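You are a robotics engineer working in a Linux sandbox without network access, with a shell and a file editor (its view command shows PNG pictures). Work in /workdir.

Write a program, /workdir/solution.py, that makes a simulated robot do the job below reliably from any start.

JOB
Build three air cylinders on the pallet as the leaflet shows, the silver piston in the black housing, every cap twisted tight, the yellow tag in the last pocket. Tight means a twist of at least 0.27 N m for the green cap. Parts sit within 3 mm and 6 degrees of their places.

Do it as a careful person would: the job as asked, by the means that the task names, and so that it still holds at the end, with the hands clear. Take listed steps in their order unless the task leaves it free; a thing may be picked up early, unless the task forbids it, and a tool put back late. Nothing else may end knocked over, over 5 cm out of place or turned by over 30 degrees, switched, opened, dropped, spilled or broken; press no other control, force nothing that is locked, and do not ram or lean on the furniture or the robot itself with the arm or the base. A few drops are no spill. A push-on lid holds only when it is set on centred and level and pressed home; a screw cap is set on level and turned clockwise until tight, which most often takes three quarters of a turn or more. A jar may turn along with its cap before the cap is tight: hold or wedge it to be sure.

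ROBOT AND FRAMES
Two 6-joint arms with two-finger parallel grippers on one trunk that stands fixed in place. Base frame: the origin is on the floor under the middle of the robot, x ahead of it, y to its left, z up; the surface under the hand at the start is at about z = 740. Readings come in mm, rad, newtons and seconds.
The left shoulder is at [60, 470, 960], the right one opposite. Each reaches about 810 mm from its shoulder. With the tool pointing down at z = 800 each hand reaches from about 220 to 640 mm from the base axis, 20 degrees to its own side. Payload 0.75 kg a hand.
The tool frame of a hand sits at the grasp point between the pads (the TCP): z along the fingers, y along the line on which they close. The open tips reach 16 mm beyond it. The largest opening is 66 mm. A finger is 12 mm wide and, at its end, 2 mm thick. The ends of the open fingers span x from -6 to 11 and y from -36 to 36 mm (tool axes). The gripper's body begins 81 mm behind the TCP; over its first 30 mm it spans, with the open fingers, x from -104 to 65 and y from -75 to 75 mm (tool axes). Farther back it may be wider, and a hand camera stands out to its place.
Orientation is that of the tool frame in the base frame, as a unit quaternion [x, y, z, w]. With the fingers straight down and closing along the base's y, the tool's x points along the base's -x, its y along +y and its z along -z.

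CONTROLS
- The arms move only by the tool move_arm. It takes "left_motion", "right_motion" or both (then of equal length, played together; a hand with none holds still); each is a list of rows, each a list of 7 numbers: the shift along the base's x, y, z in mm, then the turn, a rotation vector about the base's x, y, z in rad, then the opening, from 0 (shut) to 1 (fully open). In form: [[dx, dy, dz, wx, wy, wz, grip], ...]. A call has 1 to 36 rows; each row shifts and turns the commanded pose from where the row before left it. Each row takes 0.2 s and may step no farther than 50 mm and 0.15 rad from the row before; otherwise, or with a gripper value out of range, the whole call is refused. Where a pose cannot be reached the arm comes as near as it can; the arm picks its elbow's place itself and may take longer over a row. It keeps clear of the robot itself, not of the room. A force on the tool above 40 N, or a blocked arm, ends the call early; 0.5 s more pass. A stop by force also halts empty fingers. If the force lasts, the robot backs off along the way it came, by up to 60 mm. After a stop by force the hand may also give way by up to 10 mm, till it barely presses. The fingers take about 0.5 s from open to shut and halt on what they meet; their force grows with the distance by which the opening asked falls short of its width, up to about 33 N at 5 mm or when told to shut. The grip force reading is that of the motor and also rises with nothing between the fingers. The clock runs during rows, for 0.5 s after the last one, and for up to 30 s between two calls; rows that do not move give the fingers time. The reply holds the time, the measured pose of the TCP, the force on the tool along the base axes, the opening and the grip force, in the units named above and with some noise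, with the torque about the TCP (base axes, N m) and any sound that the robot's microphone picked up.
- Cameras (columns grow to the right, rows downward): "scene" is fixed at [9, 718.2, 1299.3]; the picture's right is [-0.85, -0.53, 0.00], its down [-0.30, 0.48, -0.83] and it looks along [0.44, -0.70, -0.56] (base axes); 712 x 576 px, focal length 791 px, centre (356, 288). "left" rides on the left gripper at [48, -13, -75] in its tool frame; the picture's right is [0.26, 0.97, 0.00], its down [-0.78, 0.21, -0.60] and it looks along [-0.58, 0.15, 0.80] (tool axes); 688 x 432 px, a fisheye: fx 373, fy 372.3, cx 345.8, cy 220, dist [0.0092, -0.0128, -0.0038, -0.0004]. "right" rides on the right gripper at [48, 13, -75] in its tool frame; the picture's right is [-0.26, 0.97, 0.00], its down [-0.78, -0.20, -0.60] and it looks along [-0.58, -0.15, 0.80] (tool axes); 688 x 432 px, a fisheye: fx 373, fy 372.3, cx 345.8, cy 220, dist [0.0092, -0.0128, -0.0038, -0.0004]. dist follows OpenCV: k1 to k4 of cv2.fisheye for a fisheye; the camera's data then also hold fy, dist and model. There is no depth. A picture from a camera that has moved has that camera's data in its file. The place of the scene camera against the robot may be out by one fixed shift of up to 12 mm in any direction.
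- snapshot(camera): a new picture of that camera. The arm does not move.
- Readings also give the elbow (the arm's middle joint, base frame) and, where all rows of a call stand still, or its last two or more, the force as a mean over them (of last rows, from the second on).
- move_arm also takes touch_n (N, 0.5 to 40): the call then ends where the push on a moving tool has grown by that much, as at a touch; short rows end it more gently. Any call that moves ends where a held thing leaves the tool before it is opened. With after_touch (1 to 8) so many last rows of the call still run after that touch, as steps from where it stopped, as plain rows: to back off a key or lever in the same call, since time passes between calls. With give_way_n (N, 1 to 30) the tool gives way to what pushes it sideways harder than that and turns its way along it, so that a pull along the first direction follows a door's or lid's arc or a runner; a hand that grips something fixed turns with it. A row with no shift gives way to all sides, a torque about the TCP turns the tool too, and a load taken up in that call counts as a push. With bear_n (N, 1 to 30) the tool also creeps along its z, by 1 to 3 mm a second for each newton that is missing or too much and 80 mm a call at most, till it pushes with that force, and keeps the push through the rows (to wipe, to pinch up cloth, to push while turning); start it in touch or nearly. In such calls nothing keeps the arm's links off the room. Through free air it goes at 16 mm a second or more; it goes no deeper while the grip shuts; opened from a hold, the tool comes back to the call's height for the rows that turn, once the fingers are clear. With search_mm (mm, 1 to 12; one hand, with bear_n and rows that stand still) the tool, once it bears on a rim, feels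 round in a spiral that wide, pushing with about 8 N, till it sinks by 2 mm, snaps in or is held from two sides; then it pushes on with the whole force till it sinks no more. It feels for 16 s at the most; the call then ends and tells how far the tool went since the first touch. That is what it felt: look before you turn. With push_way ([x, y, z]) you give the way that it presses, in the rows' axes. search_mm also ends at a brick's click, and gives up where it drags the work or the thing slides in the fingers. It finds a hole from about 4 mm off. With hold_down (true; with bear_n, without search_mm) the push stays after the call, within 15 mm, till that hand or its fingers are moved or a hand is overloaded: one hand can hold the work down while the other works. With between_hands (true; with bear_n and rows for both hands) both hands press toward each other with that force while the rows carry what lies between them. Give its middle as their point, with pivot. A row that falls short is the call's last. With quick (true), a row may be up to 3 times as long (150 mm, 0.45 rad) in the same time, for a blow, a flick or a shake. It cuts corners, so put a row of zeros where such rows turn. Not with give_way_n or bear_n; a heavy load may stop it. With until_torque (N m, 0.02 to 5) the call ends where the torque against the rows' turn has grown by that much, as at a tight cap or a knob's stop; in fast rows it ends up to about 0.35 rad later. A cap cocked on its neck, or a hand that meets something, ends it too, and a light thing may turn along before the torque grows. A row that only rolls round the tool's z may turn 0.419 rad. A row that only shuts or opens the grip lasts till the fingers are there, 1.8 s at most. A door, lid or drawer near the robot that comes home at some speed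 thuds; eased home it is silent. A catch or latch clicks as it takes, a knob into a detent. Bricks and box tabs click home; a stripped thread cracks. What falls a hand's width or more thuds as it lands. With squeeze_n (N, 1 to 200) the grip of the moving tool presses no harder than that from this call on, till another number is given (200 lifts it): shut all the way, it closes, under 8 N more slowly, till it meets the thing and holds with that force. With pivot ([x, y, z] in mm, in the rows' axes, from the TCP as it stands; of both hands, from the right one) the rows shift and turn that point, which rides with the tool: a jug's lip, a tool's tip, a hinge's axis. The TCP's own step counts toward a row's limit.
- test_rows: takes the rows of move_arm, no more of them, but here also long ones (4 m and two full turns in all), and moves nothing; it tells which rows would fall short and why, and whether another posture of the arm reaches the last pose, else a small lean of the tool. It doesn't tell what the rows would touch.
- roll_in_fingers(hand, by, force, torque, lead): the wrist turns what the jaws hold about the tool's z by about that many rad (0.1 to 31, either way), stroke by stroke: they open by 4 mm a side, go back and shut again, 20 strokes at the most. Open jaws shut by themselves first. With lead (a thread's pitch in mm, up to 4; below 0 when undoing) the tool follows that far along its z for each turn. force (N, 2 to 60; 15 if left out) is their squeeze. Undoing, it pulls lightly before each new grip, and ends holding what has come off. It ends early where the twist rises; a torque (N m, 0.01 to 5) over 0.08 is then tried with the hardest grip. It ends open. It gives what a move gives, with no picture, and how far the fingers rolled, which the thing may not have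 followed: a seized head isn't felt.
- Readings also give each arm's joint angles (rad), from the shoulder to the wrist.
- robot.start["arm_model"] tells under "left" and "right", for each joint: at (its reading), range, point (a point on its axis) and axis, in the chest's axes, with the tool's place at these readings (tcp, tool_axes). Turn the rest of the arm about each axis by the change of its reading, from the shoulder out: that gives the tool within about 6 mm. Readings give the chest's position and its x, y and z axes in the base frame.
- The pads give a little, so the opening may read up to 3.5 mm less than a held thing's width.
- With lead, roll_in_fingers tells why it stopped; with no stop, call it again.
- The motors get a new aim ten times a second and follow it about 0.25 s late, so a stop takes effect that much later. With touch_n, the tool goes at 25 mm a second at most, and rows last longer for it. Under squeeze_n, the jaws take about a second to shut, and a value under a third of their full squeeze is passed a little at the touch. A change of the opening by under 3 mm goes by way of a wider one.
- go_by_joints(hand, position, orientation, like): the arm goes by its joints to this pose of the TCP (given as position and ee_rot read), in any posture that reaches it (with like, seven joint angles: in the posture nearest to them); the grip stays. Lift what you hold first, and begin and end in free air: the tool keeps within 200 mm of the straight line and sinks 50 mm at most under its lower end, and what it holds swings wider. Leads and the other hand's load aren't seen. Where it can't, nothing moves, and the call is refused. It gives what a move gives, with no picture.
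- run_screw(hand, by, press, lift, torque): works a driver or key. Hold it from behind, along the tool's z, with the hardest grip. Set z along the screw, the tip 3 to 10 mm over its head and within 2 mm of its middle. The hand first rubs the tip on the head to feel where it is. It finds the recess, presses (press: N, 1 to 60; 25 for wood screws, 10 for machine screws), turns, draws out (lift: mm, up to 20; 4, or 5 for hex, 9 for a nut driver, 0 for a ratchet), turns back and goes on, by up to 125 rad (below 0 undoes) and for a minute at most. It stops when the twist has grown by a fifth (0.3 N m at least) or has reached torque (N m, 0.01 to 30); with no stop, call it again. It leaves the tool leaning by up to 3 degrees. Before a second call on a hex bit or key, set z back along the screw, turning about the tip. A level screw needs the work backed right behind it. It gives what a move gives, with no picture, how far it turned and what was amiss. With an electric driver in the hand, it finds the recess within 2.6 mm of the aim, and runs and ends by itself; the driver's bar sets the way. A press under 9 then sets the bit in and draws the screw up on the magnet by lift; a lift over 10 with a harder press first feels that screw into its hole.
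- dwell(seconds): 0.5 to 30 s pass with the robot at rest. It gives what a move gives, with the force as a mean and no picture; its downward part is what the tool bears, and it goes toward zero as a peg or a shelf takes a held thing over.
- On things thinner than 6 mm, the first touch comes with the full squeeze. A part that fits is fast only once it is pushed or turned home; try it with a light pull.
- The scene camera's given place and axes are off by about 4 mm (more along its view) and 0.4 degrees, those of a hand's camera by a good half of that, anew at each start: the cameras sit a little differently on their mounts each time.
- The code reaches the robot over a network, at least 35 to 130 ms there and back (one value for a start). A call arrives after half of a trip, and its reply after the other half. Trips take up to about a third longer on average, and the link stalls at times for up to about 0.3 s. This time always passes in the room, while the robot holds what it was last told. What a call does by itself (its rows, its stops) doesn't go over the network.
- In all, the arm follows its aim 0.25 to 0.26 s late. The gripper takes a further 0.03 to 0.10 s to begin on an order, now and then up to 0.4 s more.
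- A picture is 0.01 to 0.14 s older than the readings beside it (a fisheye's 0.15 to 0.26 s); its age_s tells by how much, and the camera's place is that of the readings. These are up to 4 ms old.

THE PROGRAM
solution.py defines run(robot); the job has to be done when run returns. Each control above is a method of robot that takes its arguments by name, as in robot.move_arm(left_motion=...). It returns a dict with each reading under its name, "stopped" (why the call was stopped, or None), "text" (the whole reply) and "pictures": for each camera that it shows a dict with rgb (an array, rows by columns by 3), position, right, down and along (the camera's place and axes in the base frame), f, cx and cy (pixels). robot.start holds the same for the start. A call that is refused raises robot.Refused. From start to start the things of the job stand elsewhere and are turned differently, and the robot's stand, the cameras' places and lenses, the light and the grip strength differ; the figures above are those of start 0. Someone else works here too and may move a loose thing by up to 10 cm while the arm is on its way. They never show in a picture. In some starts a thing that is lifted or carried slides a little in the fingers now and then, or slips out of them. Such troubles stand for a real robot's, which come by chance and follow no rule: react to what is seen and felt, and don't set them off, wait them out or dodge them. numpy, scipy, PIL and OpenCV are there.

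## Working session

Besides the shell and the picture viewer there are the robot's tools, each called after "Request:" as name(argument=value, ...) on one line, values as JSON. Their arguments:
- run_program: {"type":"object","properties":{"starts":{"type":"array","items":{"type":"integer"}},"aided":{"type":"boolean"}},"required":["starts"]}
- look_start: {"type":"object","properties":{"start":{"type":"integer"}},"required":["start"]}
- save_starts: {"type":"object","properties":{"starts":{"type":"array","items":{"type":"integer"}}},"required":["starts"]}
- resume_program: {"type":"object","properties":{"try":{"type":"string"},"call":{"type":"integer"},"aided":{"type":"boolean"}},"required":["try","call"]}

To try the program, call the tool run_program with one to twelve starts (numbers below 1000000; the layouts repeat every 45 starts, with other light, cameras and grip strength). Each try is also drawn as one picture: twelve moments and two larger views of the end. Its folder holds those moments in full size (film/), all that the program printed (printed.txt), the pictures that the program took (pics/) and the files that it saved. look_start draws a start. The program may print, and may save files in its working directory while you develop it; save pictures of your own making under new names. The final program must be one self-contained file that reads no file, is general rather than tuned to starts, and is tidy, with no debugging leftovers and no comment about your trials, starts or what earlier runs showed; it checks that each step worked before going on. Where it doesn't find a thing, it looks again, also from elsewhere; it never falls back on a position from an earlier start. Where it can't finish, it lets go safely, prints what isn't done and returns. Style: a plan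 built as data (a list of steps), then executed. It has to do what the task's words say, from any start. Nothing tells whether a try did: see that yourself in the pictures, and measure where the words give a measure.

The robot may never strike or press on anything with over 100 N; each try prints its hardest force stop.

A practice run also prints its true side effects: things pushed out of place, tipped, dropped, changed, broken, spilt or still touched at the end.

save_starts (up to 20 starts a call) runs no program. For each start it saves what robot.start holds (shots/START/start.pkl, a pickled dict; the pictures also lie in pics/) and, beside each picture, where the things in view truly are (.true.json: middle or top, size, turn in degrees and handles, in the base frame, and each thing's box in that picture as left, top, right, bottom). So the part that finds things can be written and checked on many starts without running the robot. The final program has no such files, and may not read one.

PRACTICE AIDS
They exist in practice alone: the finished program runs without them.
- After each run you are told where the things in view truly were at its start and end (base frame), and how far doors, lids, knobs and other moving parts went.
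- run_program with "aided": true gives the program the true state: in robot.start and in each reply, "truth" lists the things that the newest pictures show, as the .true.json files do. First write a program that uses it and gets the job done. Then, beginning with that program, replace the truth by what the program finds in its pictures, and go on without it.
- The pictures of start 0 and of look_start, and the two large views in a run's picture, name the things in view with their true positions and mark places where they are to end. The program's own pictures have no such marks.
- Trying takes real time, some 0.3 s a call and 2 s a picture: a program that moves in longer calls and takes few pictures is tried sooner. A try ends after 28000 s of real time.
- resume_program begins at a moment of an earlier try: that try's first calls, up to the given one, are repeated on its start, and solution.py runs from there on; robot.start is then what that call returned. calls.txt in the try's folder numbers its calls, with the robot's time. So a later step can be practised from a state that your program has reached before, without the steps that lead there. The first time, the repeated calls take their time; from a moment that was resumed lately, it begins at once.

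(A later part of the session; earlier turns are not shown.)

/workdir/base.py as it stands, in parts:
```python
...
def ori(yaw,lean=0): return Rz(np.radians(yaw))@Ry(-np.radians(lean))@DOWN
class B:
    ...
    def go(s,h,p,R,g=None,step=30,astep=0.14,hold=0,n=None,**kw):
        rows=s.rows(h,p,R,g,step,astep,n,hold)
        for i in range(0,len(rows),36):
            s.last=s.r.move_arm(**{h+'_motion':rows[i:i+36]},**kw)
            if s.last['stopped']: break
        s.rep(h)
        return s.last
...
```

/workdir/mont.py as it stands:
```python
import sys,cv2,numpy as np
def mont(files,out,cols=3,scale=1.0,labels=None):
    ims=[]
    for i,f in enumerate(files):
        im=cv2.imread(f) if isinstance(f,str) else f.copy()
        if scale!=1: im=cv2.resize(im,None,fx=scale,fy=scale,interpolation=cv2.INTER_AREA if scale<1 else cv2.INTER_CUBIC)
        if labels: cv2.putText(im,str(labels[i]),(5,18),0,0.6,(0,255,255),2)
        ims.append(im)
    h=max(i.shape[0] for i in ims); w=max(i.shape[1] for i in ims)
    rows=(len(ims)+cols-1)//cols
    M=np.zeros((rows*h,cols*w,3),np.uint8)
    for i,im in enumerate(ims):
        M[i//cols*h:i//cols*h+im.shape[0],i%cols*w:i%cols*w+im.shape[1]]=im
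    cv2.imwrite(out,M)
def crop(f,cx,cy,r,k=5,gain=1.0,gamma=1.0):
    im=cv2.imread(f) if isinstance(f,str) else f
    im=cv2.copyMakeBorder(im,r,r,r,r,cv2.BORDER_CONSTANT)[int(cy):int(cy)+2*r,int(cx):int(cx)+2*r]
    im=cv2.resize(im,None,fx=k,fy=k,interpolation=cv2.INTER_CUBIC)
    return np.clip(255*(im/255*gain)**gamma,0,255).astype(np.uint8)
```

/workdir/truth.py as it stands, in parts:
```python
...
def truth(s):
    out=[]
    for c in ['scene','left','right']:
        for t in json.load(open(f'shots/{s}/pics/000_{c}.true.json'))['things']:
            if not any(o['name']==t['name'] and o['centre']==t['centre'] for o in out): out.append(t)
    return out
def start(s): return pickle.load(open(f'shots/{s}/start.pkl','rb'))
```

View /workdir/v/a.png

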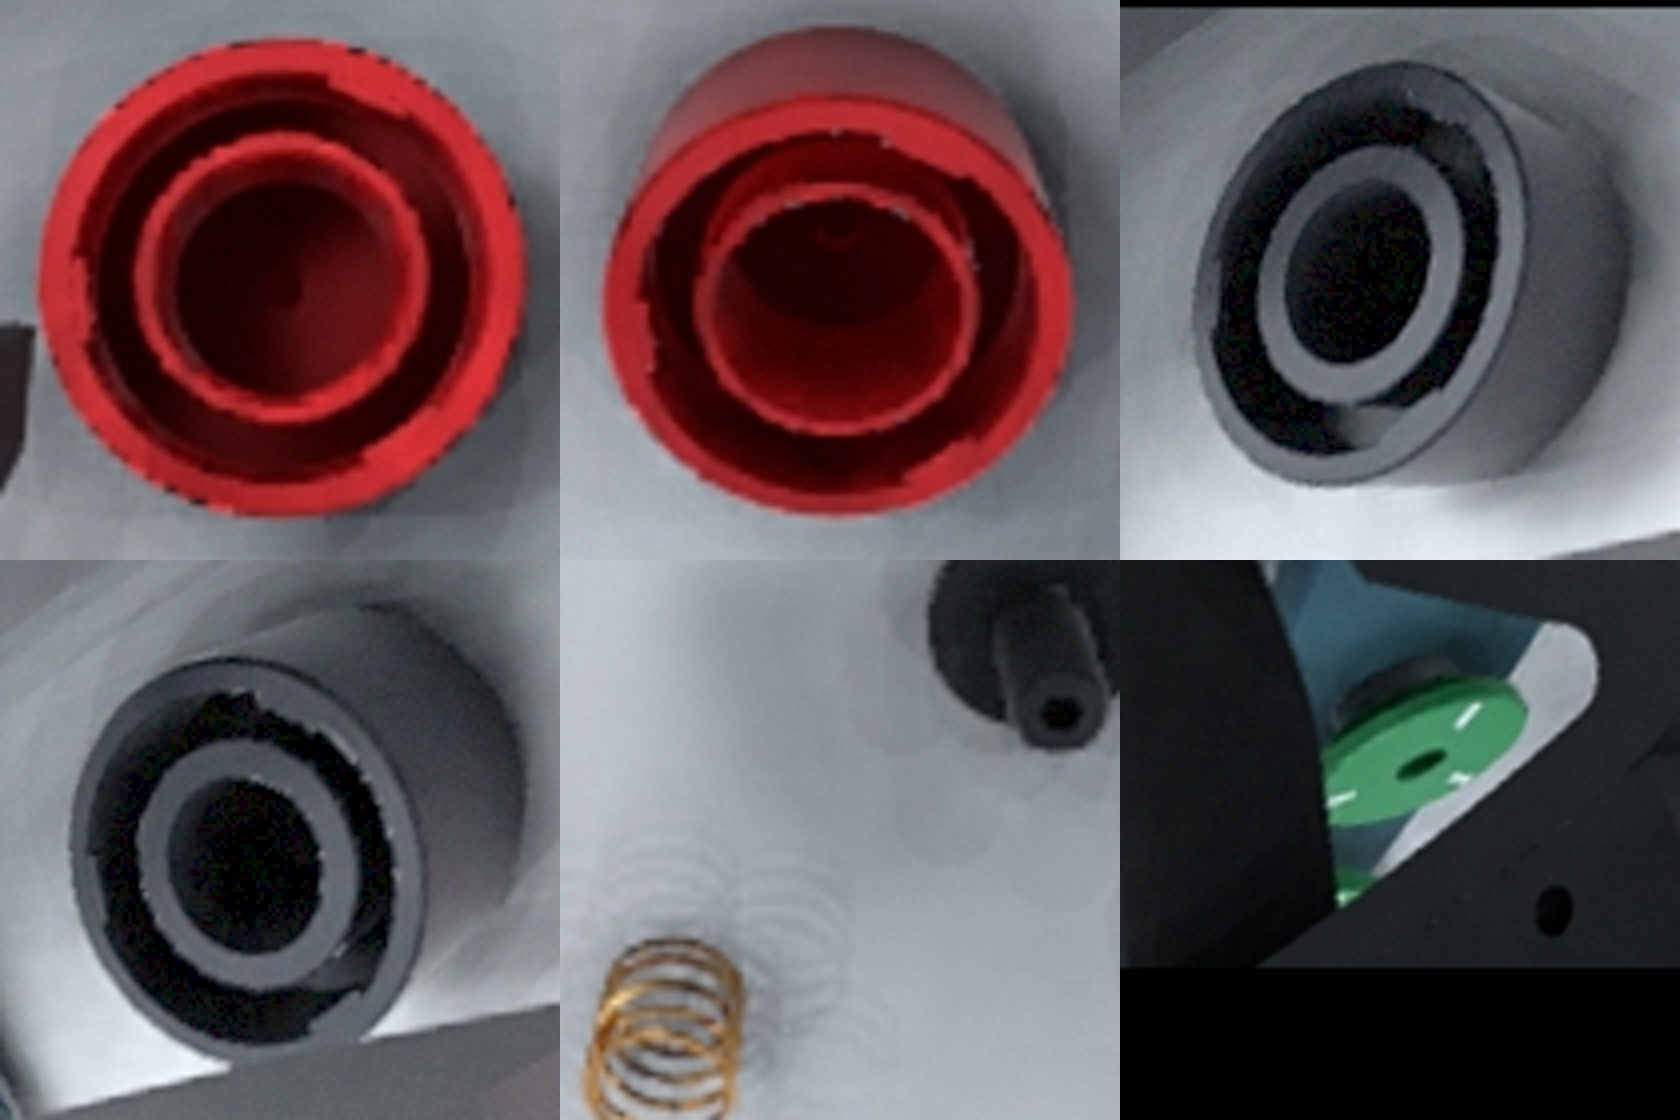

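```bash
cd /workdir; cat > cam.py <<'E'
import numpy as np, cv2, pickle
from scipy.spatial.transform import Rotation as Rot
class Cam:
    def __init__(s,pic):
        s.rgb=pic['rgb']; s.p=np.array(pic['position'],float)
        R=np.array([pic['right'],pic['down'],pic['along']],float).T
        u,_,vt=np.linalg.svd(R); s.R=u@vt
        s.f=np.array([pic['f'],pic.get('fy',pic['f'])]); s.c=np.array([pic['cx'],pic['cy']]); s.k=pic.get('dist')
    def moved(s,x):
        import copy; c=copy.copy(s); c.p=s.p+x[:3]; c.R=Rot.from_rotvec(x[3:6]).as_matrix()@s.R; return c
    def proj(s,P):
        q=(np.asarray(P,float)-s.p)@s.R
        if s.k is None: return q[...,:2]/q[...,2:]*s.f+s.c
        r=np.linalg.norm(q[...,:2],axis=-1)+1e-9; t=np.arctan2(r,q[...,2]); t=np.minimum(t,1.3); t2=t*t; k=s.k
        d=t*(1+t2*(k[0]+t2*(k[1]+t2*(k[2]+t2*k[3]))))
        return q[...,:2]*(d/r)[...,None]*s.f+s.c
    def ray(s,uv):
        m=(np.asarray(uv,float)-s.c)/s.f
        if s.k is None: v=np.concatenate([m,np.ones_like(m[...,:1])],-1); return (v/np.linalg.norm(v,axis=-1,keepdims=True))@s.R.T
        d=np.linalg.norm(m,axis=-1)+1e-9; t=d.copy(); k=s.k
        for _ in range(8):
            t2=t*t; t=d/(1+t2*(k[0]+t2*(k[1]+t2*(k[2]+t2*k[3]))))
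        return np.concatenate([m*(np.sin(t)/d)[...,None],np.cos(t)[...,None]],-1)@s.R.T
    def hit(s,uv,z):
        v=s.ray(uv); return s.p+v*((z-s.p[2])/v[...,2])[...,None]
    def top(s,c,z,half,res,yaw=0):
        g=np.arange(-half,half+1e-6,res); X,Y=np.meshgrid(g,-g); a=np.cos(yaw); b=np.sin(yaw)
        uv=s.proj(np.stack([c[0]+a*X-b*Y,c[1]+b*X+a*Y,np.full_like(X,z)],-1)).astype(np.float32)
        return cv2.remap(s.rgb,uv[...,0],uv[...,1],cv2.INTER_CUBIC)
def circle(c,r,n=48):
    a=np.linspace(0,2*np.pi,n,endpoint=False); return np.array(c,float)+r*np.stack([np.cos(a),np.sin(a),0*a],1)
def draw(im,cam,P,col=(0,255,255),k=1,closed=True):
    uv=(cam.proj(P)+0.5)*k-0.5
    cv2.polylines(im,[np.round(uv*16).astype(np.int32)],closed,col,1,cv2.LINE_AA,4)
def load(f): return pickle.load(open(f,'rb'))
E
python3 -c "
from cam import *; from truth import *; from mont import *
T=truth(0); ims=[]
for i in [4,6,8,11]:
    r=load(f'runs/004_start0/snap_{i}.pkl'); c=Cam(r['pictures']['left']); im=c.rgb[...,::-1].copy()
    for t in T:
        if t['size'][0]<45 and t['tilt']==0: draw(im,c,circle([*t['centre'][:2],t['foot_top_z'][1]],t['size'][0]/2))
    ims.append(im)
print(r['truth'] if not isinstance(r['truth'],dict) else r['truth'].keys())
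mont(ims,'v/a.png',2)
" | cut -c1-900
```

```text
[{'name': 'assembly pallet', 'centre': [409.0, 147.0, 757.0], 'size': [172.0, 128.0, 35.0], 'yaw': -174.0, 'tilt': 0, 'foot_top_z': [740.0, 775.0]}, {'name': 'red housing', 'centre': [250.0, 102.0, 752.0], 'size': [40.0, 40.0, 25.0], 'yaw': -1.0, 'tilt': 0, 'foot_top_z': [740.0, 765.0]}, {'name': 'black piston', 'centre': [398.0, -125.0, 744.0], 'size': [19.0, 19.0, 21.0], 'yaw': -157.0, 'tilt': 124, 'foot_top_z': [727.0, 761.0]}, {'name': 'bronze spring', 'centre': [274.0, -1.0, 748.0], 'size': [15.0, 15.0, 17.0], 'yaw': 20.0, 'tilt': 0, 'foot_top_z': [740.0, 757.0]}, {'name': 'black housing', 'centre': [208.0, 31.0, 752.0], 'size': [40.0, 40.0, 25.0], 'yaw': -128.0, 'tilt': 0, 'foot_top_z': [740.0, 765.0]}, {'name': 'silver piston', 'centre': [364.0, -82.0, 764.0], 'size': [15.0, 15.0, 21.0], 'yaw': -18.0, 'tilt': 0, 'foot_top_z': [754.0, 775.0]}, {'name': 'bronze spring', 'centre': [2
```

View /workdir/v/a.png

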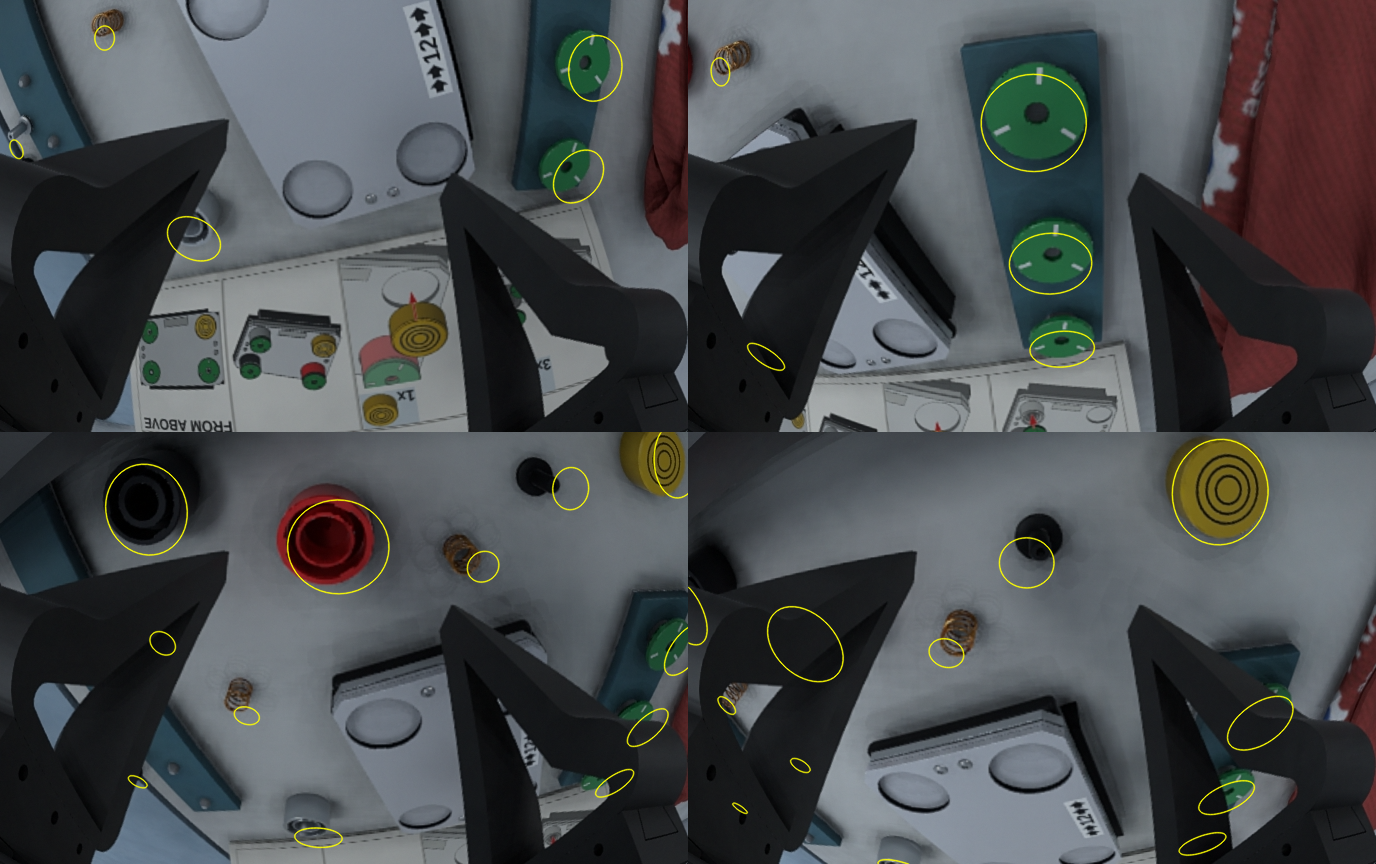

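```bash
cd /workdir; cat > kin.py <<'E'
import numpy as np
def Rz(a): c,s=np.cos(a),np.sin(a); return np.array([[c,-s,0],[s,c,0],[0,0,1]])
def Ry(a): c,s=np.cos(a),np.sin(a); return np.array([[c,0,s],[0,1,0],[-s,0,c]])
def Rx(a): c,s=np.cos(a),np.sin(a); return np.array([[1,0,0],[0,c,-s],[0,s,c]])
SIDE={'left':1,'right':-1}
L1,L2,L3,OFF=305.85,300.0,199.8,0.196
def fk(h,q,frames=False):
    s=SIDE[h]; p0=np.array([60,470*s,960.]); R0=Rz(-s*q[0])
    e=p0+R0@Ry(q[1]+OFF)@[0,0,L1]; R2=R0@Ry(q[1]+q[2]); w=e+R2@[0,0,L2]
    R3=R2@Rz(-s*q[3]); R4=R3@Ry(q[4]); R=R4@Rz(-s*q[5]); p=w+R@[0,0,L3]
    if frames:
        return p,R,np.array([p0,p0,e,w,w,w]),np.array([[0,0,-s],R0[:,1],R0[:,1],-s*R2[:,2],R3[:,1],-s*R[:,2]])
    return p,R
def ik(h,p,R):
    s=SIDE[h]; w=np.array(p)-L3*R[:,2]-[60,470*s,960]; q0=-s*np.arctan2(w[1],w[0]); r=np.hypot(w[0],w[1]); d=np.linalg.norm(w)
    c=(d*d-L1*L1-L2*L2)/(2*L1*L2)
    if abs(c)>1: return None
    b=np.arccos(c); a=np.arctan2(r,w[2])-np.arctan2(L2*np.sin(b),L1+L2*c)
    M=(Rz(-s*q0)@Ry(a+b)).T@R
    return np.array([q0,a-OFF,b+OFF,-s*np.arctan2(M[1,2],M[0,2]),np.arccos(np.clip(M[2,2],-1,1)),-s*np.arctan2(M[2,1],-M[2,0])])
def q6(r,h): return np.delete(np.array(r[h+'_joint angles'],float),2)
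E
python3 -c "
from kin import *; from truth import *
from scipy.spatial.transform import Rotation as Rot
np.set_printoptions(precision=3,suppress=True)
for s in range(4):
  d=start(s)
  for h in SIDE:
    q=q6(d,h); p,R=fk(h,q); Rr=Rot.from_quat(d[h+'_ee_rot']).as_matrix()
    print(p-d[h+'_position'],np.degrees(Rot.from_matrix(R@Rr.T).as_rotvec()),ik(h,d[h+'_position'],Rr)-q)
for s in range(45):
    T=truth(s); pal=[t for t in T if t['name']=='assembly pallet'][0]
    out=[]
    for n,(a,b) in dict(red=(-1,1),blk=(1,1),sil=(1,-1),tag=(-1,-1)).items():
        p=np.array(pal['centre'])+Rz(np.radians(pal['yaw']))@[a*60,b*35,0]
        out.append('%s %3d/%3d'%(n,np.hypot(p[0]-60,p[1]-470),np.hypot(p[0]-60,p[1]+470)))
    far=max((min(np.hypot(t['centre'][0]-60,t['centre'][1]-470),np.hypot(t['centre'][0]-60,t['centre'][1]+470)),t['name']) for t in T if t.get('size',[99])[0]<45)
    capl=max(np.hypot(t['centre'][0]-60,t['centre'][1]-470) for t in T if t['name']=='green cap')
    print(s,*out,int(far[0]),far[1],'capL',int(capl))
"
```

```text
[ 0.094  0.231 -0.134] [0.18  0.075 0.002] [-0.001 -0.002  0.001  0.002 -0.002 -0.001]
[ 0.222  0.035 -0.369] [-0.035  0.084  0.057] [ 0.001 -0.002  0.002 -0.001 -0.001  0.002]
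[-0.427  0.041 -0.424] [ 0.063  0.065 -0.057] [-0.    -0.    -0.001 -0.    -0.     0.   ]
[0.004 0.044 0.292] [ 0.066 -0.016 -0.004] [ 0.     0.     0.    -0.001 -0.     0.   ]
[-0.209  0.04  -0.33 ] [ 0.109  0.075 -0.016] [-0.    -0.001  0.    -0.    -0.002 -0.   ]
[ 0.101  0.094 -0.438] [-0.063  0.005  0.058] [-0.    -0.001  0.     0.001  0.     0.001]
[-0.074 -0.311 -0.144] [-0.07  -0.047  0.067] [-0.001  0.    -0.001 -0.     0.002 -0.002]
[ 0.354 -0.09   0.284] [ 0.08   0.016 -0.058] [ 0.001 -0.     0.001 -0.001 -0.     0.001]
0 red 541/718 blk 467/646 sil 410/705 tag 493/772 618 silver housing capL 475
1 red 639/582 blk 739/501 sil 706/447 tag 600/537 616 green cap capL 616
2 red 510/627 blk 614/664 sil 649/600 tag 552/559 514 green cap capL 514
3 red 598/625 blk 698/543 sil 665/490 tag 559/579 647 bronze spring capL 581
4 red 443/788 blk 533/698 sil 494/651 tag 395/747 637 bronze spring capL 407
5 red 591/690 blk 668/591 sil 620/551 tag 536/655 649 yellow data tag capL 502
6 red 693/595 blk 576/590 sil 563/660 tag 682/664 607 bronze spring capL 518
7 red 574/672 blk 660/577 sil 617/534 tag 524/636 659 red housing capL 479
8 red 520/770 blk 594/671 sil 545/631 tag 463/736 652 bronze spring capL 498
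9 red 617/734 blk 692/642 sil 643/596 tag 561/694 632 bronze spring capL 590
10 red 535/715 blk 620/620 sil 577/577 tag 484/678 652 black piston capL 502
11 red 569/675 blk 659/583 sil 618/537 tag 521/635 664 bronze spring capL 500
12 red 653/600 blk 746/515 sil 707/464 tag 608/557 644 bronze spring capL 602
13 red 643/635 blk 735/552 sil 695/500 tag 597/591 658 bronze spring capL 637
14 red 605/635 blk 699/548 sil 661/499 tag 561/593 651 bronze spring capL 530
15 red 572/741 blk 656/653 sil 611/605 tag 520/699 715 black piston capL 590
16 red 447/777 blk 520/671 sil 472/639 tag 389/750 616 bronze spring capL 396
17 red 569/675 blk 659/583 sil 618/537 tag 521/635 680 black piston capL 484
18 red 643/598 blk 740/516 sil 704/463 tag 601/553 652 bronze spring capL 586
19 red 512/757 blk 595/664 sil 551/619 tag 460/718 685 bronze spring capL 428
20 red 507/722 blk 591/622 sil 547/583 tag 455/688 659 bronze spring capL 485
21 red 572/678 blk 658/582 sil 614/539 tag 522/641 687 bronze spring capL 545
22 red 569/675 blk 659/583 sil 618/537 tag 521/635 681 yellow data tag capL 466
23 red 579/692 blk 662/597 sil 618/553 tag 527/654 680 silver piston capL 501
24 red 586/758 blk 667/671 sil 621/622 tag 533/715 682 silver piston capL 555
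25 red 605/612 blk 522/711 sil 577/750 tag 654/656 622 bronze spring capL 518
26 red 581/606 blk 508/715 sil 568/745 tag 634/642 724 black housing capL 588
27 red 535/843 blk 594/744 sil 538/705 tag 472/809 681 bronze spring capL 522
28 red 498/688 blk 589/589 sil 549/549 tag 451/655 586 silver piston capL 472
29 red 545/785 blk 619/690 sil 569/647 tag 488/746 686 black housing capL 472
30 red 639/668 blk 729/586 sil 687/533 tag 592/623 677 black housing capL 594
31 red 488/600 blk 548/679 sil 606/632 tag 552/546 635 red housing capL 534
32 red 572/664 blk 660/570 sil 619/526 tag 523/627 664 silver housing capL 495
33 red 573/644 blk 664/550 sil 625/505 tag 527/606 665 black piston capL 491
34 red 569/690 blk 649/590 sil 602/551 tag 515/657 664 silver piston capL 500
35 red 608/682 blk 505/642 sil 469/710 tag 579/746 556 bronze spring capL 515
36 red 515/689 blk 602/589 sil 560/550 tag 465/656 629 bronze spring capL 519
37 red 567/685 blk 658/596 sil 619/548 tag 521/643 675 bronze spring capL 566
38 red 690/685 blk 606/605 sil 554/661 tag 645/736 662 red housing capL 557
39 red 553/695 blk 643/604 sil 603/557 tag 505/654 664 black piston capL 515
40 red 561/713 blk 647/623 sil 604/576 tag 511/673 675 silver piston capL 506
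41 red 573/747 blk 651/655 sil 604/609 tag 518/708 701 red housing capL 500
42 red 691/482 blk 596/579 sil 645/619 tag 733/530 680 silver housing capL 584
43 red 564/672 blk 657/583 sil 619/535 tag 519/631 680 bronze spring capL 579
44 red 498/688 blk 589/589 sil 549/549 tag 451/655 637 black housing capL 364
```

```bash
cd /workdir; cat > exp.py <<'E'
import sys; sys.path.insert(0,'/workdir')
from kin import fk,ik,q6,SIDE
def run(robot):
    b=B(robot); rng=np.random.default_rng(1); data=[]
    pal=np.array([t for t in robot.start['truth'] if t['name']=='assembly pallet'][0]['centre'])
    b.go('left',[280,330,1000],ori(-30)); b.go('right',[280,-330,1000],ori(30))
    def gq(h,q,**k):
        p,R=fk(h,q); b.go(h,p,R,**k)
    for h,s in SIDE.items():
        n=0
        while n<22:
            tgt=pal+[rng.uniform(-110,30),rng.uniform(-70,70),0]; tgt[2]=rng.uniform(830,920)
            az=np.degrees(np.arctan2(tgt[1]-470*s,tgt[0]-60))
            R=ori(az+rng.uniform(-60,60),rng.uniform(-10,35)); q=ik(h,tgt,R)
            if q is None or q[2]<0.45: continue
            if n==0: b.go(h,[*tgt[:2],960],R)
            b.go(h,tgt,R,hold=1); m=b.last; r=robot.snapshot(camera=h); data.append(dict(h=h,kind='pose',qc=q,m=m,pic=r['pictures'][h])); n+=1
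        # same pose approached joint by joint from either side
        tgt=pal+[-50,20*s,0]; tgt[2]=880; az=np.degrees(np.arctan2(tgt[1]-470*s,tgt[0]-60)); q=ik(h,tgt,ori(az,15))
        for j in range(6):
            for sg in(1,-1):
                gq(h,q+sg*0.08*np.eye(6)[j]); gq(h,q,hold=1); m=b.last; r=robot.snapshot(camera=h); data.append(dict(h=h,kind='lash',j=j,sg=sg,qc=q,m=m,pic=r['pictures'][h]))
        for g in(0.8,0.6,0.4,0.2,0.1,0.0,1.0):
            gq(h,q,g=g,hold=4); m=b.last; r=robot.snapshot(camera=h); data.append(dict(h=h,kind='grip',g=g,qc=q,m=m,pic=r['pictures'][h]))
        qc=q.copy()
        for i in range(60):
            qc=q+rng.normal(size=6)*rng.choice([0.005,0.015,0.04]); gq(h,qc,hold=int(i%2)*2); data.append(dict(h=h,kind='fric',qc=qc,m=b.last))
        b.go(h,[*tgt[:2],960],ori(az,15)); b.go(h,[280,330*s,1000],ori(-30*s))
    pickle.dump(data,open('data.pkl','wb'))
E
cat base.py exp.py > solution.py
```

```text
(no output)
```

Request:
run_program(starts=[11,56], aided=true)

```text
start 11: the program ran to its end; ended at 307 s after 316 calls; force stops 0; side effects: none; picture: runs/005_start11/film.png
truly, at the start (base frame, mm): assembly pallet middle [430.0, 10.0, 757.0], turned -90.0 degrees; red housing middle [329.0, -8.0, 752.0], turned 13.0 degrees; black piston middle [387.0, -200.0, 750.0], turned 124.0 degrees; bronze spring middle [541.0, 112.0, 748.0], turned 105.0 degrees; black housing middle [229.0, -65.0, 752.0], turned -88.0 degrees; silver piston middle [456.0, -130.0, 764.0], turned 48.0 degrees; bronze spring middle [562.0, -35.0, 748.0], turned 103.0 degrees; silver housing middle [265.0, 58.0, 752.0], turned -74.0 degrees; black piston middle [525.0, -48.0, 750.0], turned -96.0 degrees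; bronze spring middle [306.0, 112.0, 748.0], turned 174.0 degrees; yellow data tag middle [253.0, 171.0, 749.0], turned -92.0 degrees; green cap middle [329.0, 176.0, 765.0], turned -86.0 degrees; green cap middle [401.0, 181.0, 765.0], turned -86.0 degrees; green cap middle [473.0, 187.0, 765.0], turned -86.0 degrees; cap holder middle [401.0, 181.0, 752.0], turned -86.0 degrees; red t-shirt middle [483.0, 368.0, 764.0]
truly, at the end (base frame, mm): assembly pallet middle [430.0, 10.0, 757.0], turned -90.0 degrees; red housing middle [329.0, -8.0, 752.0], turned 13.0 degrees; black piston middle [387.0, -200.0, 750.0], turned 124.0 degrees; bronze spring middle [541.0, 112.0, 748.0], turned 105.0 degrees; black housing middle [229.0, -65.0, 752.0], turned -88.0 degrees; silver piston middle [456.0, -130.0, 764.0], turned 48.0 degrees; bronze spring middle [562.0, -35.0, 748.0], turned 103.0 degrees; silver housing middle [265.0, 58.0, 752.0], turned -74.0 degrees; black piston middle [525.0, -48.0, 750.0], turned -96.0 degrees; bronze spring middle [306.0, 112.0, 748.0], turned 174.0 degrees; yellow data tag middle [253.0, 171.0, 749.0], turned -92.0 degrees; green cap middle [329.0, 176.0, 765.0], turned -86.0 degrees; green cap middle [401.0, 181.0, 765.0], turned -86.0 degrees; green cap middle [473.0, 187.0, 765.0], turned -86.0 degrees; cap holder middle [401.0, 181.0, 752.0], turned -86.0 degrees; red t-shirt middle [483.0, 368.0, 764.0]
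ne []
right t 286.3 at [374.8  -8.1 882.1] err [ -1.8  -3.9 -10.5] rot [-0.8  1.   0.3] F [7.6, 10.1, -2.6] M [0.14, -0.23, 0.03] w 65.6 0.1 stop None []
right t 287.0 at [367.9 -12.7 876.1] err [-1.2 -2.6  4.4] rot [0.5 0.5 0.3] F [-1.7, -2.8, 1.1] M [0.16, -0.19, 0.01] w 65.6 0.0 stop None []
right t 288.2 at [376.1 -16.5 876.6] err [-5.1 -5.4 -3.1] rot [-0.3  1.3  0.5] F [-3.9, -6.5, -0.6] M [-0.13, 0.15, -0.01] w 65.6 0.0 stop None []
right t 288.9 at [372.5 -12.6 876.8] err [-3.5 -5.2 -4.7] rot [-0.4  1.4  0.1] F [2.3, 3.3, -0.7] M [-0.2, 0.21, 0.0] w 65.6 0.1 stop None []
right t 290.1 at [373.6 -12.2 877.3] err [-5.4 -3.7 -6.1] rot [-0.4  1.4  0.2] F [1.3, 1.3, -1.1] M [-0.07, 0.15, -0.01] w 65.6 0.0 stop None []
right t 290.8 at [379.2 -16.3 877.1] err [-4.5 -4.6 -3. ] rot [-0.1  1.   0.5] F [-3.9, -6.9, -1.7] M [0.25, -0.05, -0.04] w 65.6 0.2 stop None []
right t 292.2 at [381.3  -4.1 847.4] err [-4.4 -6.7  0.1] rot [-0.5  1.2  0.4] F [-6.2, -10.1, 1.1] M [-0.17, 0.16, -0.01] w 65.6 0.1 stop None []
right t 293.1 at [374.6 -12.9 865.4] err [ -4.4  -2.4 -10.1] rot [-0.7  1.2  0.2] F [7.8, 12.2, -2.1] M [-0.04, -0.11, 0.03] w 65.6 0.2 stop None []
right t 294.3 at [370.5 -11.2 865.3] err [ -4.4  -7.  -11.9] rot [-1.2  1.7  0.1] F [1.7, 1.5, -3.2] M [0.11, -0.08, -0.01] w 65.6 0.1 stop None []
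right t 295.4 at [416.6 -46.  869.6] err [ -7.   -6.6 -17.1] rot [-1.4  1.7  0.4] F [-0.8, -0.3, -5.6] M [0.23, -0.16, -0.03] w 65.6 0.0 stop None []
right t 297.2 at [367.2  22.4 942.3] err [ -2.7  -4.5 -16.8] rot [-1.8  1.7  0.5] F [1.1, 1.8, -5.4] M [0.03, -0.15, 0.02] w 65.6 0.0 stop None []
right t 298.6 at [3.753e+02 5.000e-01 8.989e+02] err [-4.5 -1.   3.5] rot [0.5 0.8 0.6] F [-2.7, -4.1, 0.9] M [0.21, -0.05, -0.01] w 65.6 0.1 stop None []
right t 300.1 at [369.5 -36.1 881.5] err [-4.4 -3.2  2.4] rot [-0.   0.9  0.4] F [-7.3, -10.7, -0.6] M [0.14, -0.21, 0.01] w 65.6 0.2 stop None []
right t 301.1 at [381.2 -16.  875. ] err [-4.  -3.6  1.6] rot [-0.3  1.1  0.6] F [-4.0, -5.2, 1.0] M [-0.23, 0.09, 0.05] w 65.6 0.2 stop None []
right t 302.4 at [355.   12.9 889.6] err [ -3.3  -6.2 -15.5] rot [-1.7  1.7  0.4] F [1.9, 2.9, -4.1] M [-0.27, 0.06, 0.06] w 65.6 0.0 stop None []
right t 303.6 at [375.5 -13.  942.6] err [ -4.5  -3.  -17.4] rot [-1.2  2.1  0.1] F [0.4, 1.3, -6.1] M [0.2, -0.04, -0.03] w 65.6 0.0 stop None []
right t 306.5 at [ 280.7 -329.1 1004.9] err [0.7 0.9 4.9] rot [0.7 0.5 0.1] F [6.2, 4.8, 1.6] M [0.21, -0.22, -0.04] w 65.6 0.0 stop None []

start 56: the program ran to its end; ended at 318 s after 316 calls; force stops 0; side effects: none; picture: runs/005_start56/film.png
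truly, at the start (base frame, mm): assembly pallet middle [430.0, 10.0, 757.0], turned -90.0 degrees; red housing middle [329.0, -8.0, 752.0], turned 13.0 degrees; black piston middle [387.0, -200.0, 750.0], turned 124.0 degrees; bronze spring middle [541.0, 112.0, 748.0], turned 105.0 degrees; black housing middle [229.0, -64.0, 752.0], turned -88.0 degrees; silver piston middle [456.0, -130.0, 764.0], turned 48.0 degrees; bronze spring middle [562.0, -35.0, 748.0], turned 103.0 degrees; silver housing middle [265.0, 58.0, 752.0], turned -74.0 degrees; black piston middle [525.0, -48.0, 750.0], turned -96.0 degrees; bronze spring middle [306.0, 112.0, 748.0], turned 174.0 degrees; yellow data tag middle [253.0, 171.0, 749.0], turned -92.0 degrees; green cap middle [329.0, 176.0, 765.0], turned -86.0 degrees; green cap middle [401.0, 181.0, 765.0], turned -86.0 degrees; green cap middle [473.0, 187.0, 765.0], turned -86.0 degrees; piston holder middle [406.0, -139.0, 750.0], turned -92.0 degrees; cap holder middle [401.0, 181.0, 752.0], turned -86.0 degrees
truly, at the end (base frame, mm): assembly pallet middle [430.0, 10.0, 757.0], turned -90.0 degrees; red housing middle [329.0, -8.0, 752.0], turned 13.0 degrees; black piston middle [387.0, -200.0, 750.0], turned 124.0 degrees; bronze spring middle [541.0, 112.0, 748.0], turned 105.0 degrees; black housing middle [229.0, -64.0, 752.0], turned -88.0 degrees; silver piston middle [456.0, -130.0, 764.0], turned 48.0 degrees; bronze spring middle [562.0, -35.0, 748.0], turned 103.0 degrees; silver housing middle [265.0, 58.0, 752.0], turned -74.0 degrees; black piston middle [525.0, -48.0, 750.0], turned -96.0 degrees; bronze spring middle [306.0, 112.0, 748.0], turned 174.0 degrees; yellow data tag middle [253.0, 171.0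, 749.0], turned -92.0 degrees; green cap middle [329.0, 176.0, 765.0], turned -86.0 degrees; green cap middle [401.0, 181.0, 765.0], turned -86.0 degrees; green cap middle [473.0, 187.0, 765.0], turned -86.0 degrees; cap holder middle [401.0, 181.0, 752.0], turned -86.0 degrees; red t-shirt middle [483.0, 368.0, 764.0]
w 65.9 0.0 stop None []
right t 297.8 at [378.1  -7.5 879.5] err [  1.5  -3.3 -13.1] rot [-0.8  1.1  0.3] F [9.0, 12.6, -3.4] M [0.12, -0.17, 0.02] w 65.9 0.1 stop None []
right t 298.6 at [370.9 -13.2 875.3] err [ 1.8 -3.1  3.6] rot [0.5 0.1 0. ] F [1.3, 2.0, 2.7] M [0.18, -0.19, 0.03] w 65.9 0.1 stop None []
right t 299.8 at [378.  -15.  877.6] err [-3.2 -3.9 -2.1] rot [-0.   1.2  0.3] F [-4.9, -6.2, 0.1] M [0.11, -0.03, -0.02] w 65.9 0.0 stop None []
right t 300.6 at [374.6 -12.6 877.7] err [-1.4 -5.2 -3.8] rot [-0.5  1.2 -0. ] F [-2.2, -3.6, -0.3] M [-0.01, 0.11, -0.06] w 65.9 0.0 stop None []
right t 301.8 at [375.1 -12.  877.9] err [-3.9 -3.5 -5.5] rot [-0.5  1.3  0.1] F [-2.9, -3.9, -0.7] M [0.04, 0.07, -0.03] w 65.9 0.0 stop None []
right t 302.6 at [380.4 -14.9 879.8] err [-3.3 -3.2 -0.3] rot [-0.3  0.9  0.7] F [-7.0, -8.8, 0.1] M [0.17, -0.05, 0.0] w 65.9 0.0 stop None []
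right t 304.0 at [381.4  -3.5 847.1] err [-4.3 -6.1 -0.2] rot [-0.5  1.2  0.4] F [-6.5, -10.2, 2.2] M [-0.11, 0.2, -0.02] w 65.9 0.0 stop None []
right t 305.0 at [377.1 -11.  863.7] err [ -1.9  -0.5 -11.8] rot [-0.8  1.1  0. ] F [7.9, 11.9, -2.3] M [0.14, -0.21, 0.01] w 65.9 0.1 stop None []
right t 306.2 at [374.1 -10.4 864. ] err [ -0.8  -6.2 -13.2] rot [-1.3  1.7  0. ] F [1.8, 2.4, -4.2] M [0.17, -0.24, 0.04] w 65.9 0.0 stop None []
right t 307.4 at [420.2 -45.6 869.9] err [ -3.4  -6.2 -16.8] rot [-1.6  1.8  0.5] F [-0.6, 0.4, -6.1] M [0.16, -0.24, 0.01] w 65.9 0.1 stop None []
right t 309.2 at [366.3  22.4 939.4] err [ -3.6  -4.5 -19.7] rot [-2.   1.7  0.3] F [0.3, 0.8, -4.5] M [-0.18, 0.02, -0.01] w 65.9 0.0 stop None []
right t 310.6 at [377.6   1.1 899.6] err [-2.2 -0.4  4.2] rot [0.4 0.8 0.4] F [-1.2, -2.4, 1.3] M [0.13, 0.03, -0.03] w 65.9 0.0 stop None []
right t 312.0 at [371.  -35.7 879.5] err [-2.9 -2.8  0.4] rot [-0.   0.9  0.6] F [-6.1, -9.8, -0.5] M [0.13, -0.2, 0.06] w 65.9 0.0 stop None []
right t 312.8 at [381.3 -17.3 873.9] err [-3.9 -4.9  0.5] rot [-0.6  0.9  0.7] F [-4.5, -5.9, 1.2] M [-0.29, 0.07, 0.02] w 65.9 0.0 stop None []
right t 314.2 at [354.4  12.3 886.3] err [ -3.9  -6.8 -18.8] rot [-2.1  1.6  0.5] F [1.5, 1.9, -5.2] M [-0.23, 0.06, 0.01] w 65.9 0.0 stop None []
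right t 315.4 at [376.6 -12.8 943.3] err [ -3.4  -2.8 -16.7] rot [-1.2  1.9  0.1] F [-0.3, 0.6, -5.2] M [0.19, -0.06, -0.05] w 65.9 0.0 stop None []
right t 318.4 at [ 280.2 -327.8 1004.3] err [0.2 2.2 4.3] rot [0.7 0.5 0.1] F [6.0, 4.5, 2.6] M [0.2, -0.13, -0.05] w 65.9 0.0 stop None []
```

```bash
cd /workdir; ls runs
```

```text
004_start0
005_start11
005_start56
```

```bash
cd /workdir; ls -la --time-style=full-iso runs/005_start11/pics/000_left.png runs/005_start11/data.pkl runs/005_start56/pics/000_left.png runs/005_start56/data.pkl | cut -c30-; cat > an1.py <<'E'
from kin import *; from cam import *
np.set_printoptions(precision=1,suppress=True,linewidth=200)
W,H=300,260; ims=[]
for run in['005_start11','005_start56']:
  D=load(f'runs/{run}/data.pkl')
  for h in SIDE:
    F=[d for d in D if d['h']==h and d['kind']=='fric']
    q=np.array([ik(h,d['m'][h+'_position'],Rot.from_quat(d['m'][h+'_ee_rot']).as_matrix()) for d in F]); qc=np.array([d['qc'] for d in F])
    for j in range(6):
        im=np.full((H,W,3),255,np.uint8)
        x=(qc[1:,j]-q[:-1,j])*1000; y=(qc[1:,j]-q[1:,j])*1000
        cv2.line(im,(0,H//2),(W,H//2),(200,200,200)); cv2.line(im,(W//2,0),(W//2,H),(200,200,200))
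        for g in(-20,-10,10,20): cv2.line(im,(0,H//2-g*4),(W,H//2-g*4),(230,230,230))
        for i,(a,b) in enumerate(zip(x,y)): cv2.circle(im,(int(W/2+a*1.6),int(H/2-b*4)),2,(0,0,200) if i%2 else (200,0,0),-1)
        cv2.putText(im,f'{h} j{j}',(5,15),0,.5,(0,0,0)); ims.append(im)
from mont import *
mont(ims,'v/a.png',6)
E
python3 an1.py
```

```text
2416 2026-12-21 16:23:26.036275681 +0000 runs/005_start11/data.pkl
4301 1970-01-01 00:00:00.000000000 +0000 runs/005_start11/pics/000_left.png
1456 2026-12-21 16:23:43.864276534 +0000 runs/005_start56/data.pkl
0730 1970-01-01 00:00:00.000000000 +0000 runs/005_start56/pics/000_left.png
```

View /workdir/v/a.png

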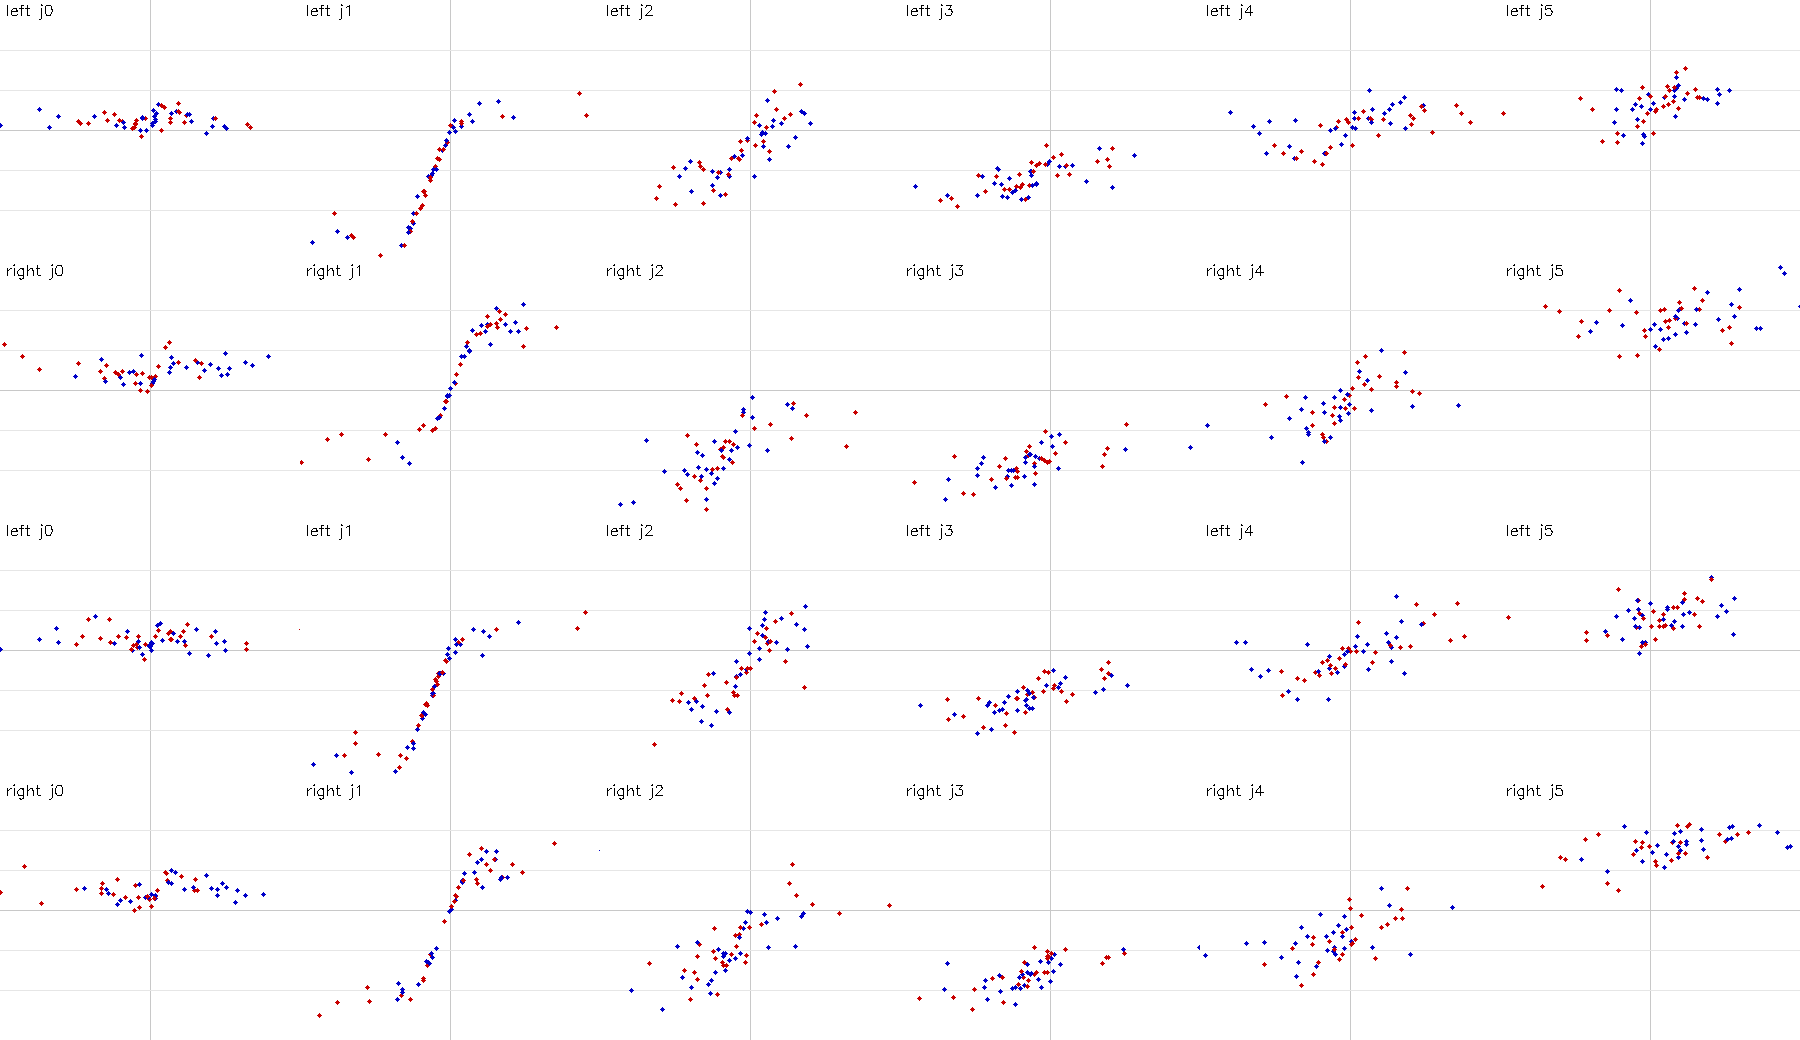

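```bash
cd /workdir; cat > an2.py <<'E'
from kin import *; from cam import *; from mont import *
ims=[];lab=[]
for run,h in[('005_start11','left'),('005_start56','right')]:
  D=load(f'runs/{run}/data.pkl')
  for d in D:
    if d['h']==h and d['kind']=='grip' and d['g'] in(1,0.6,0.2,0):
        im=d['pic']['rgb'][...,::-1]; ims.append((255*(im/255)**0.6).astype(np.uint8)); lab.append((d['g'],d['m'][h+'_grip_width']))
mont([ims[i] for i in(3,7,0,4,1,6)],'v/a.png',2,1.2,[lab[i] for i in(3,7,0,4,1,6)])
print([(d['g'],d['m'][d['h']+'_grip_width'],d['m'][d['h']+'_finger_force']) for d in D if d['kind']=='grip'])
E
python3 an2.py
```

```text
[(0.8, 52.9, 0.0), (0.6, 39.9, 0.1), (0.4, 25.8, 0.0), (0.2, 13.2, 0.0), (0.1, 6.0, 0.0), (0.0, 0.0, 26.2), (1.0, 65.9, 0.0), (0.8, 53.1, 0.0), (0.6, 40.2, 0.1), (0.4, 25.8, 0.0), (0.2, 12.9, 0.1), (0.1, 6.1, 0.1), (0.0, 0.0, 25.5), (1.0, 65.9, 0.0)]
```

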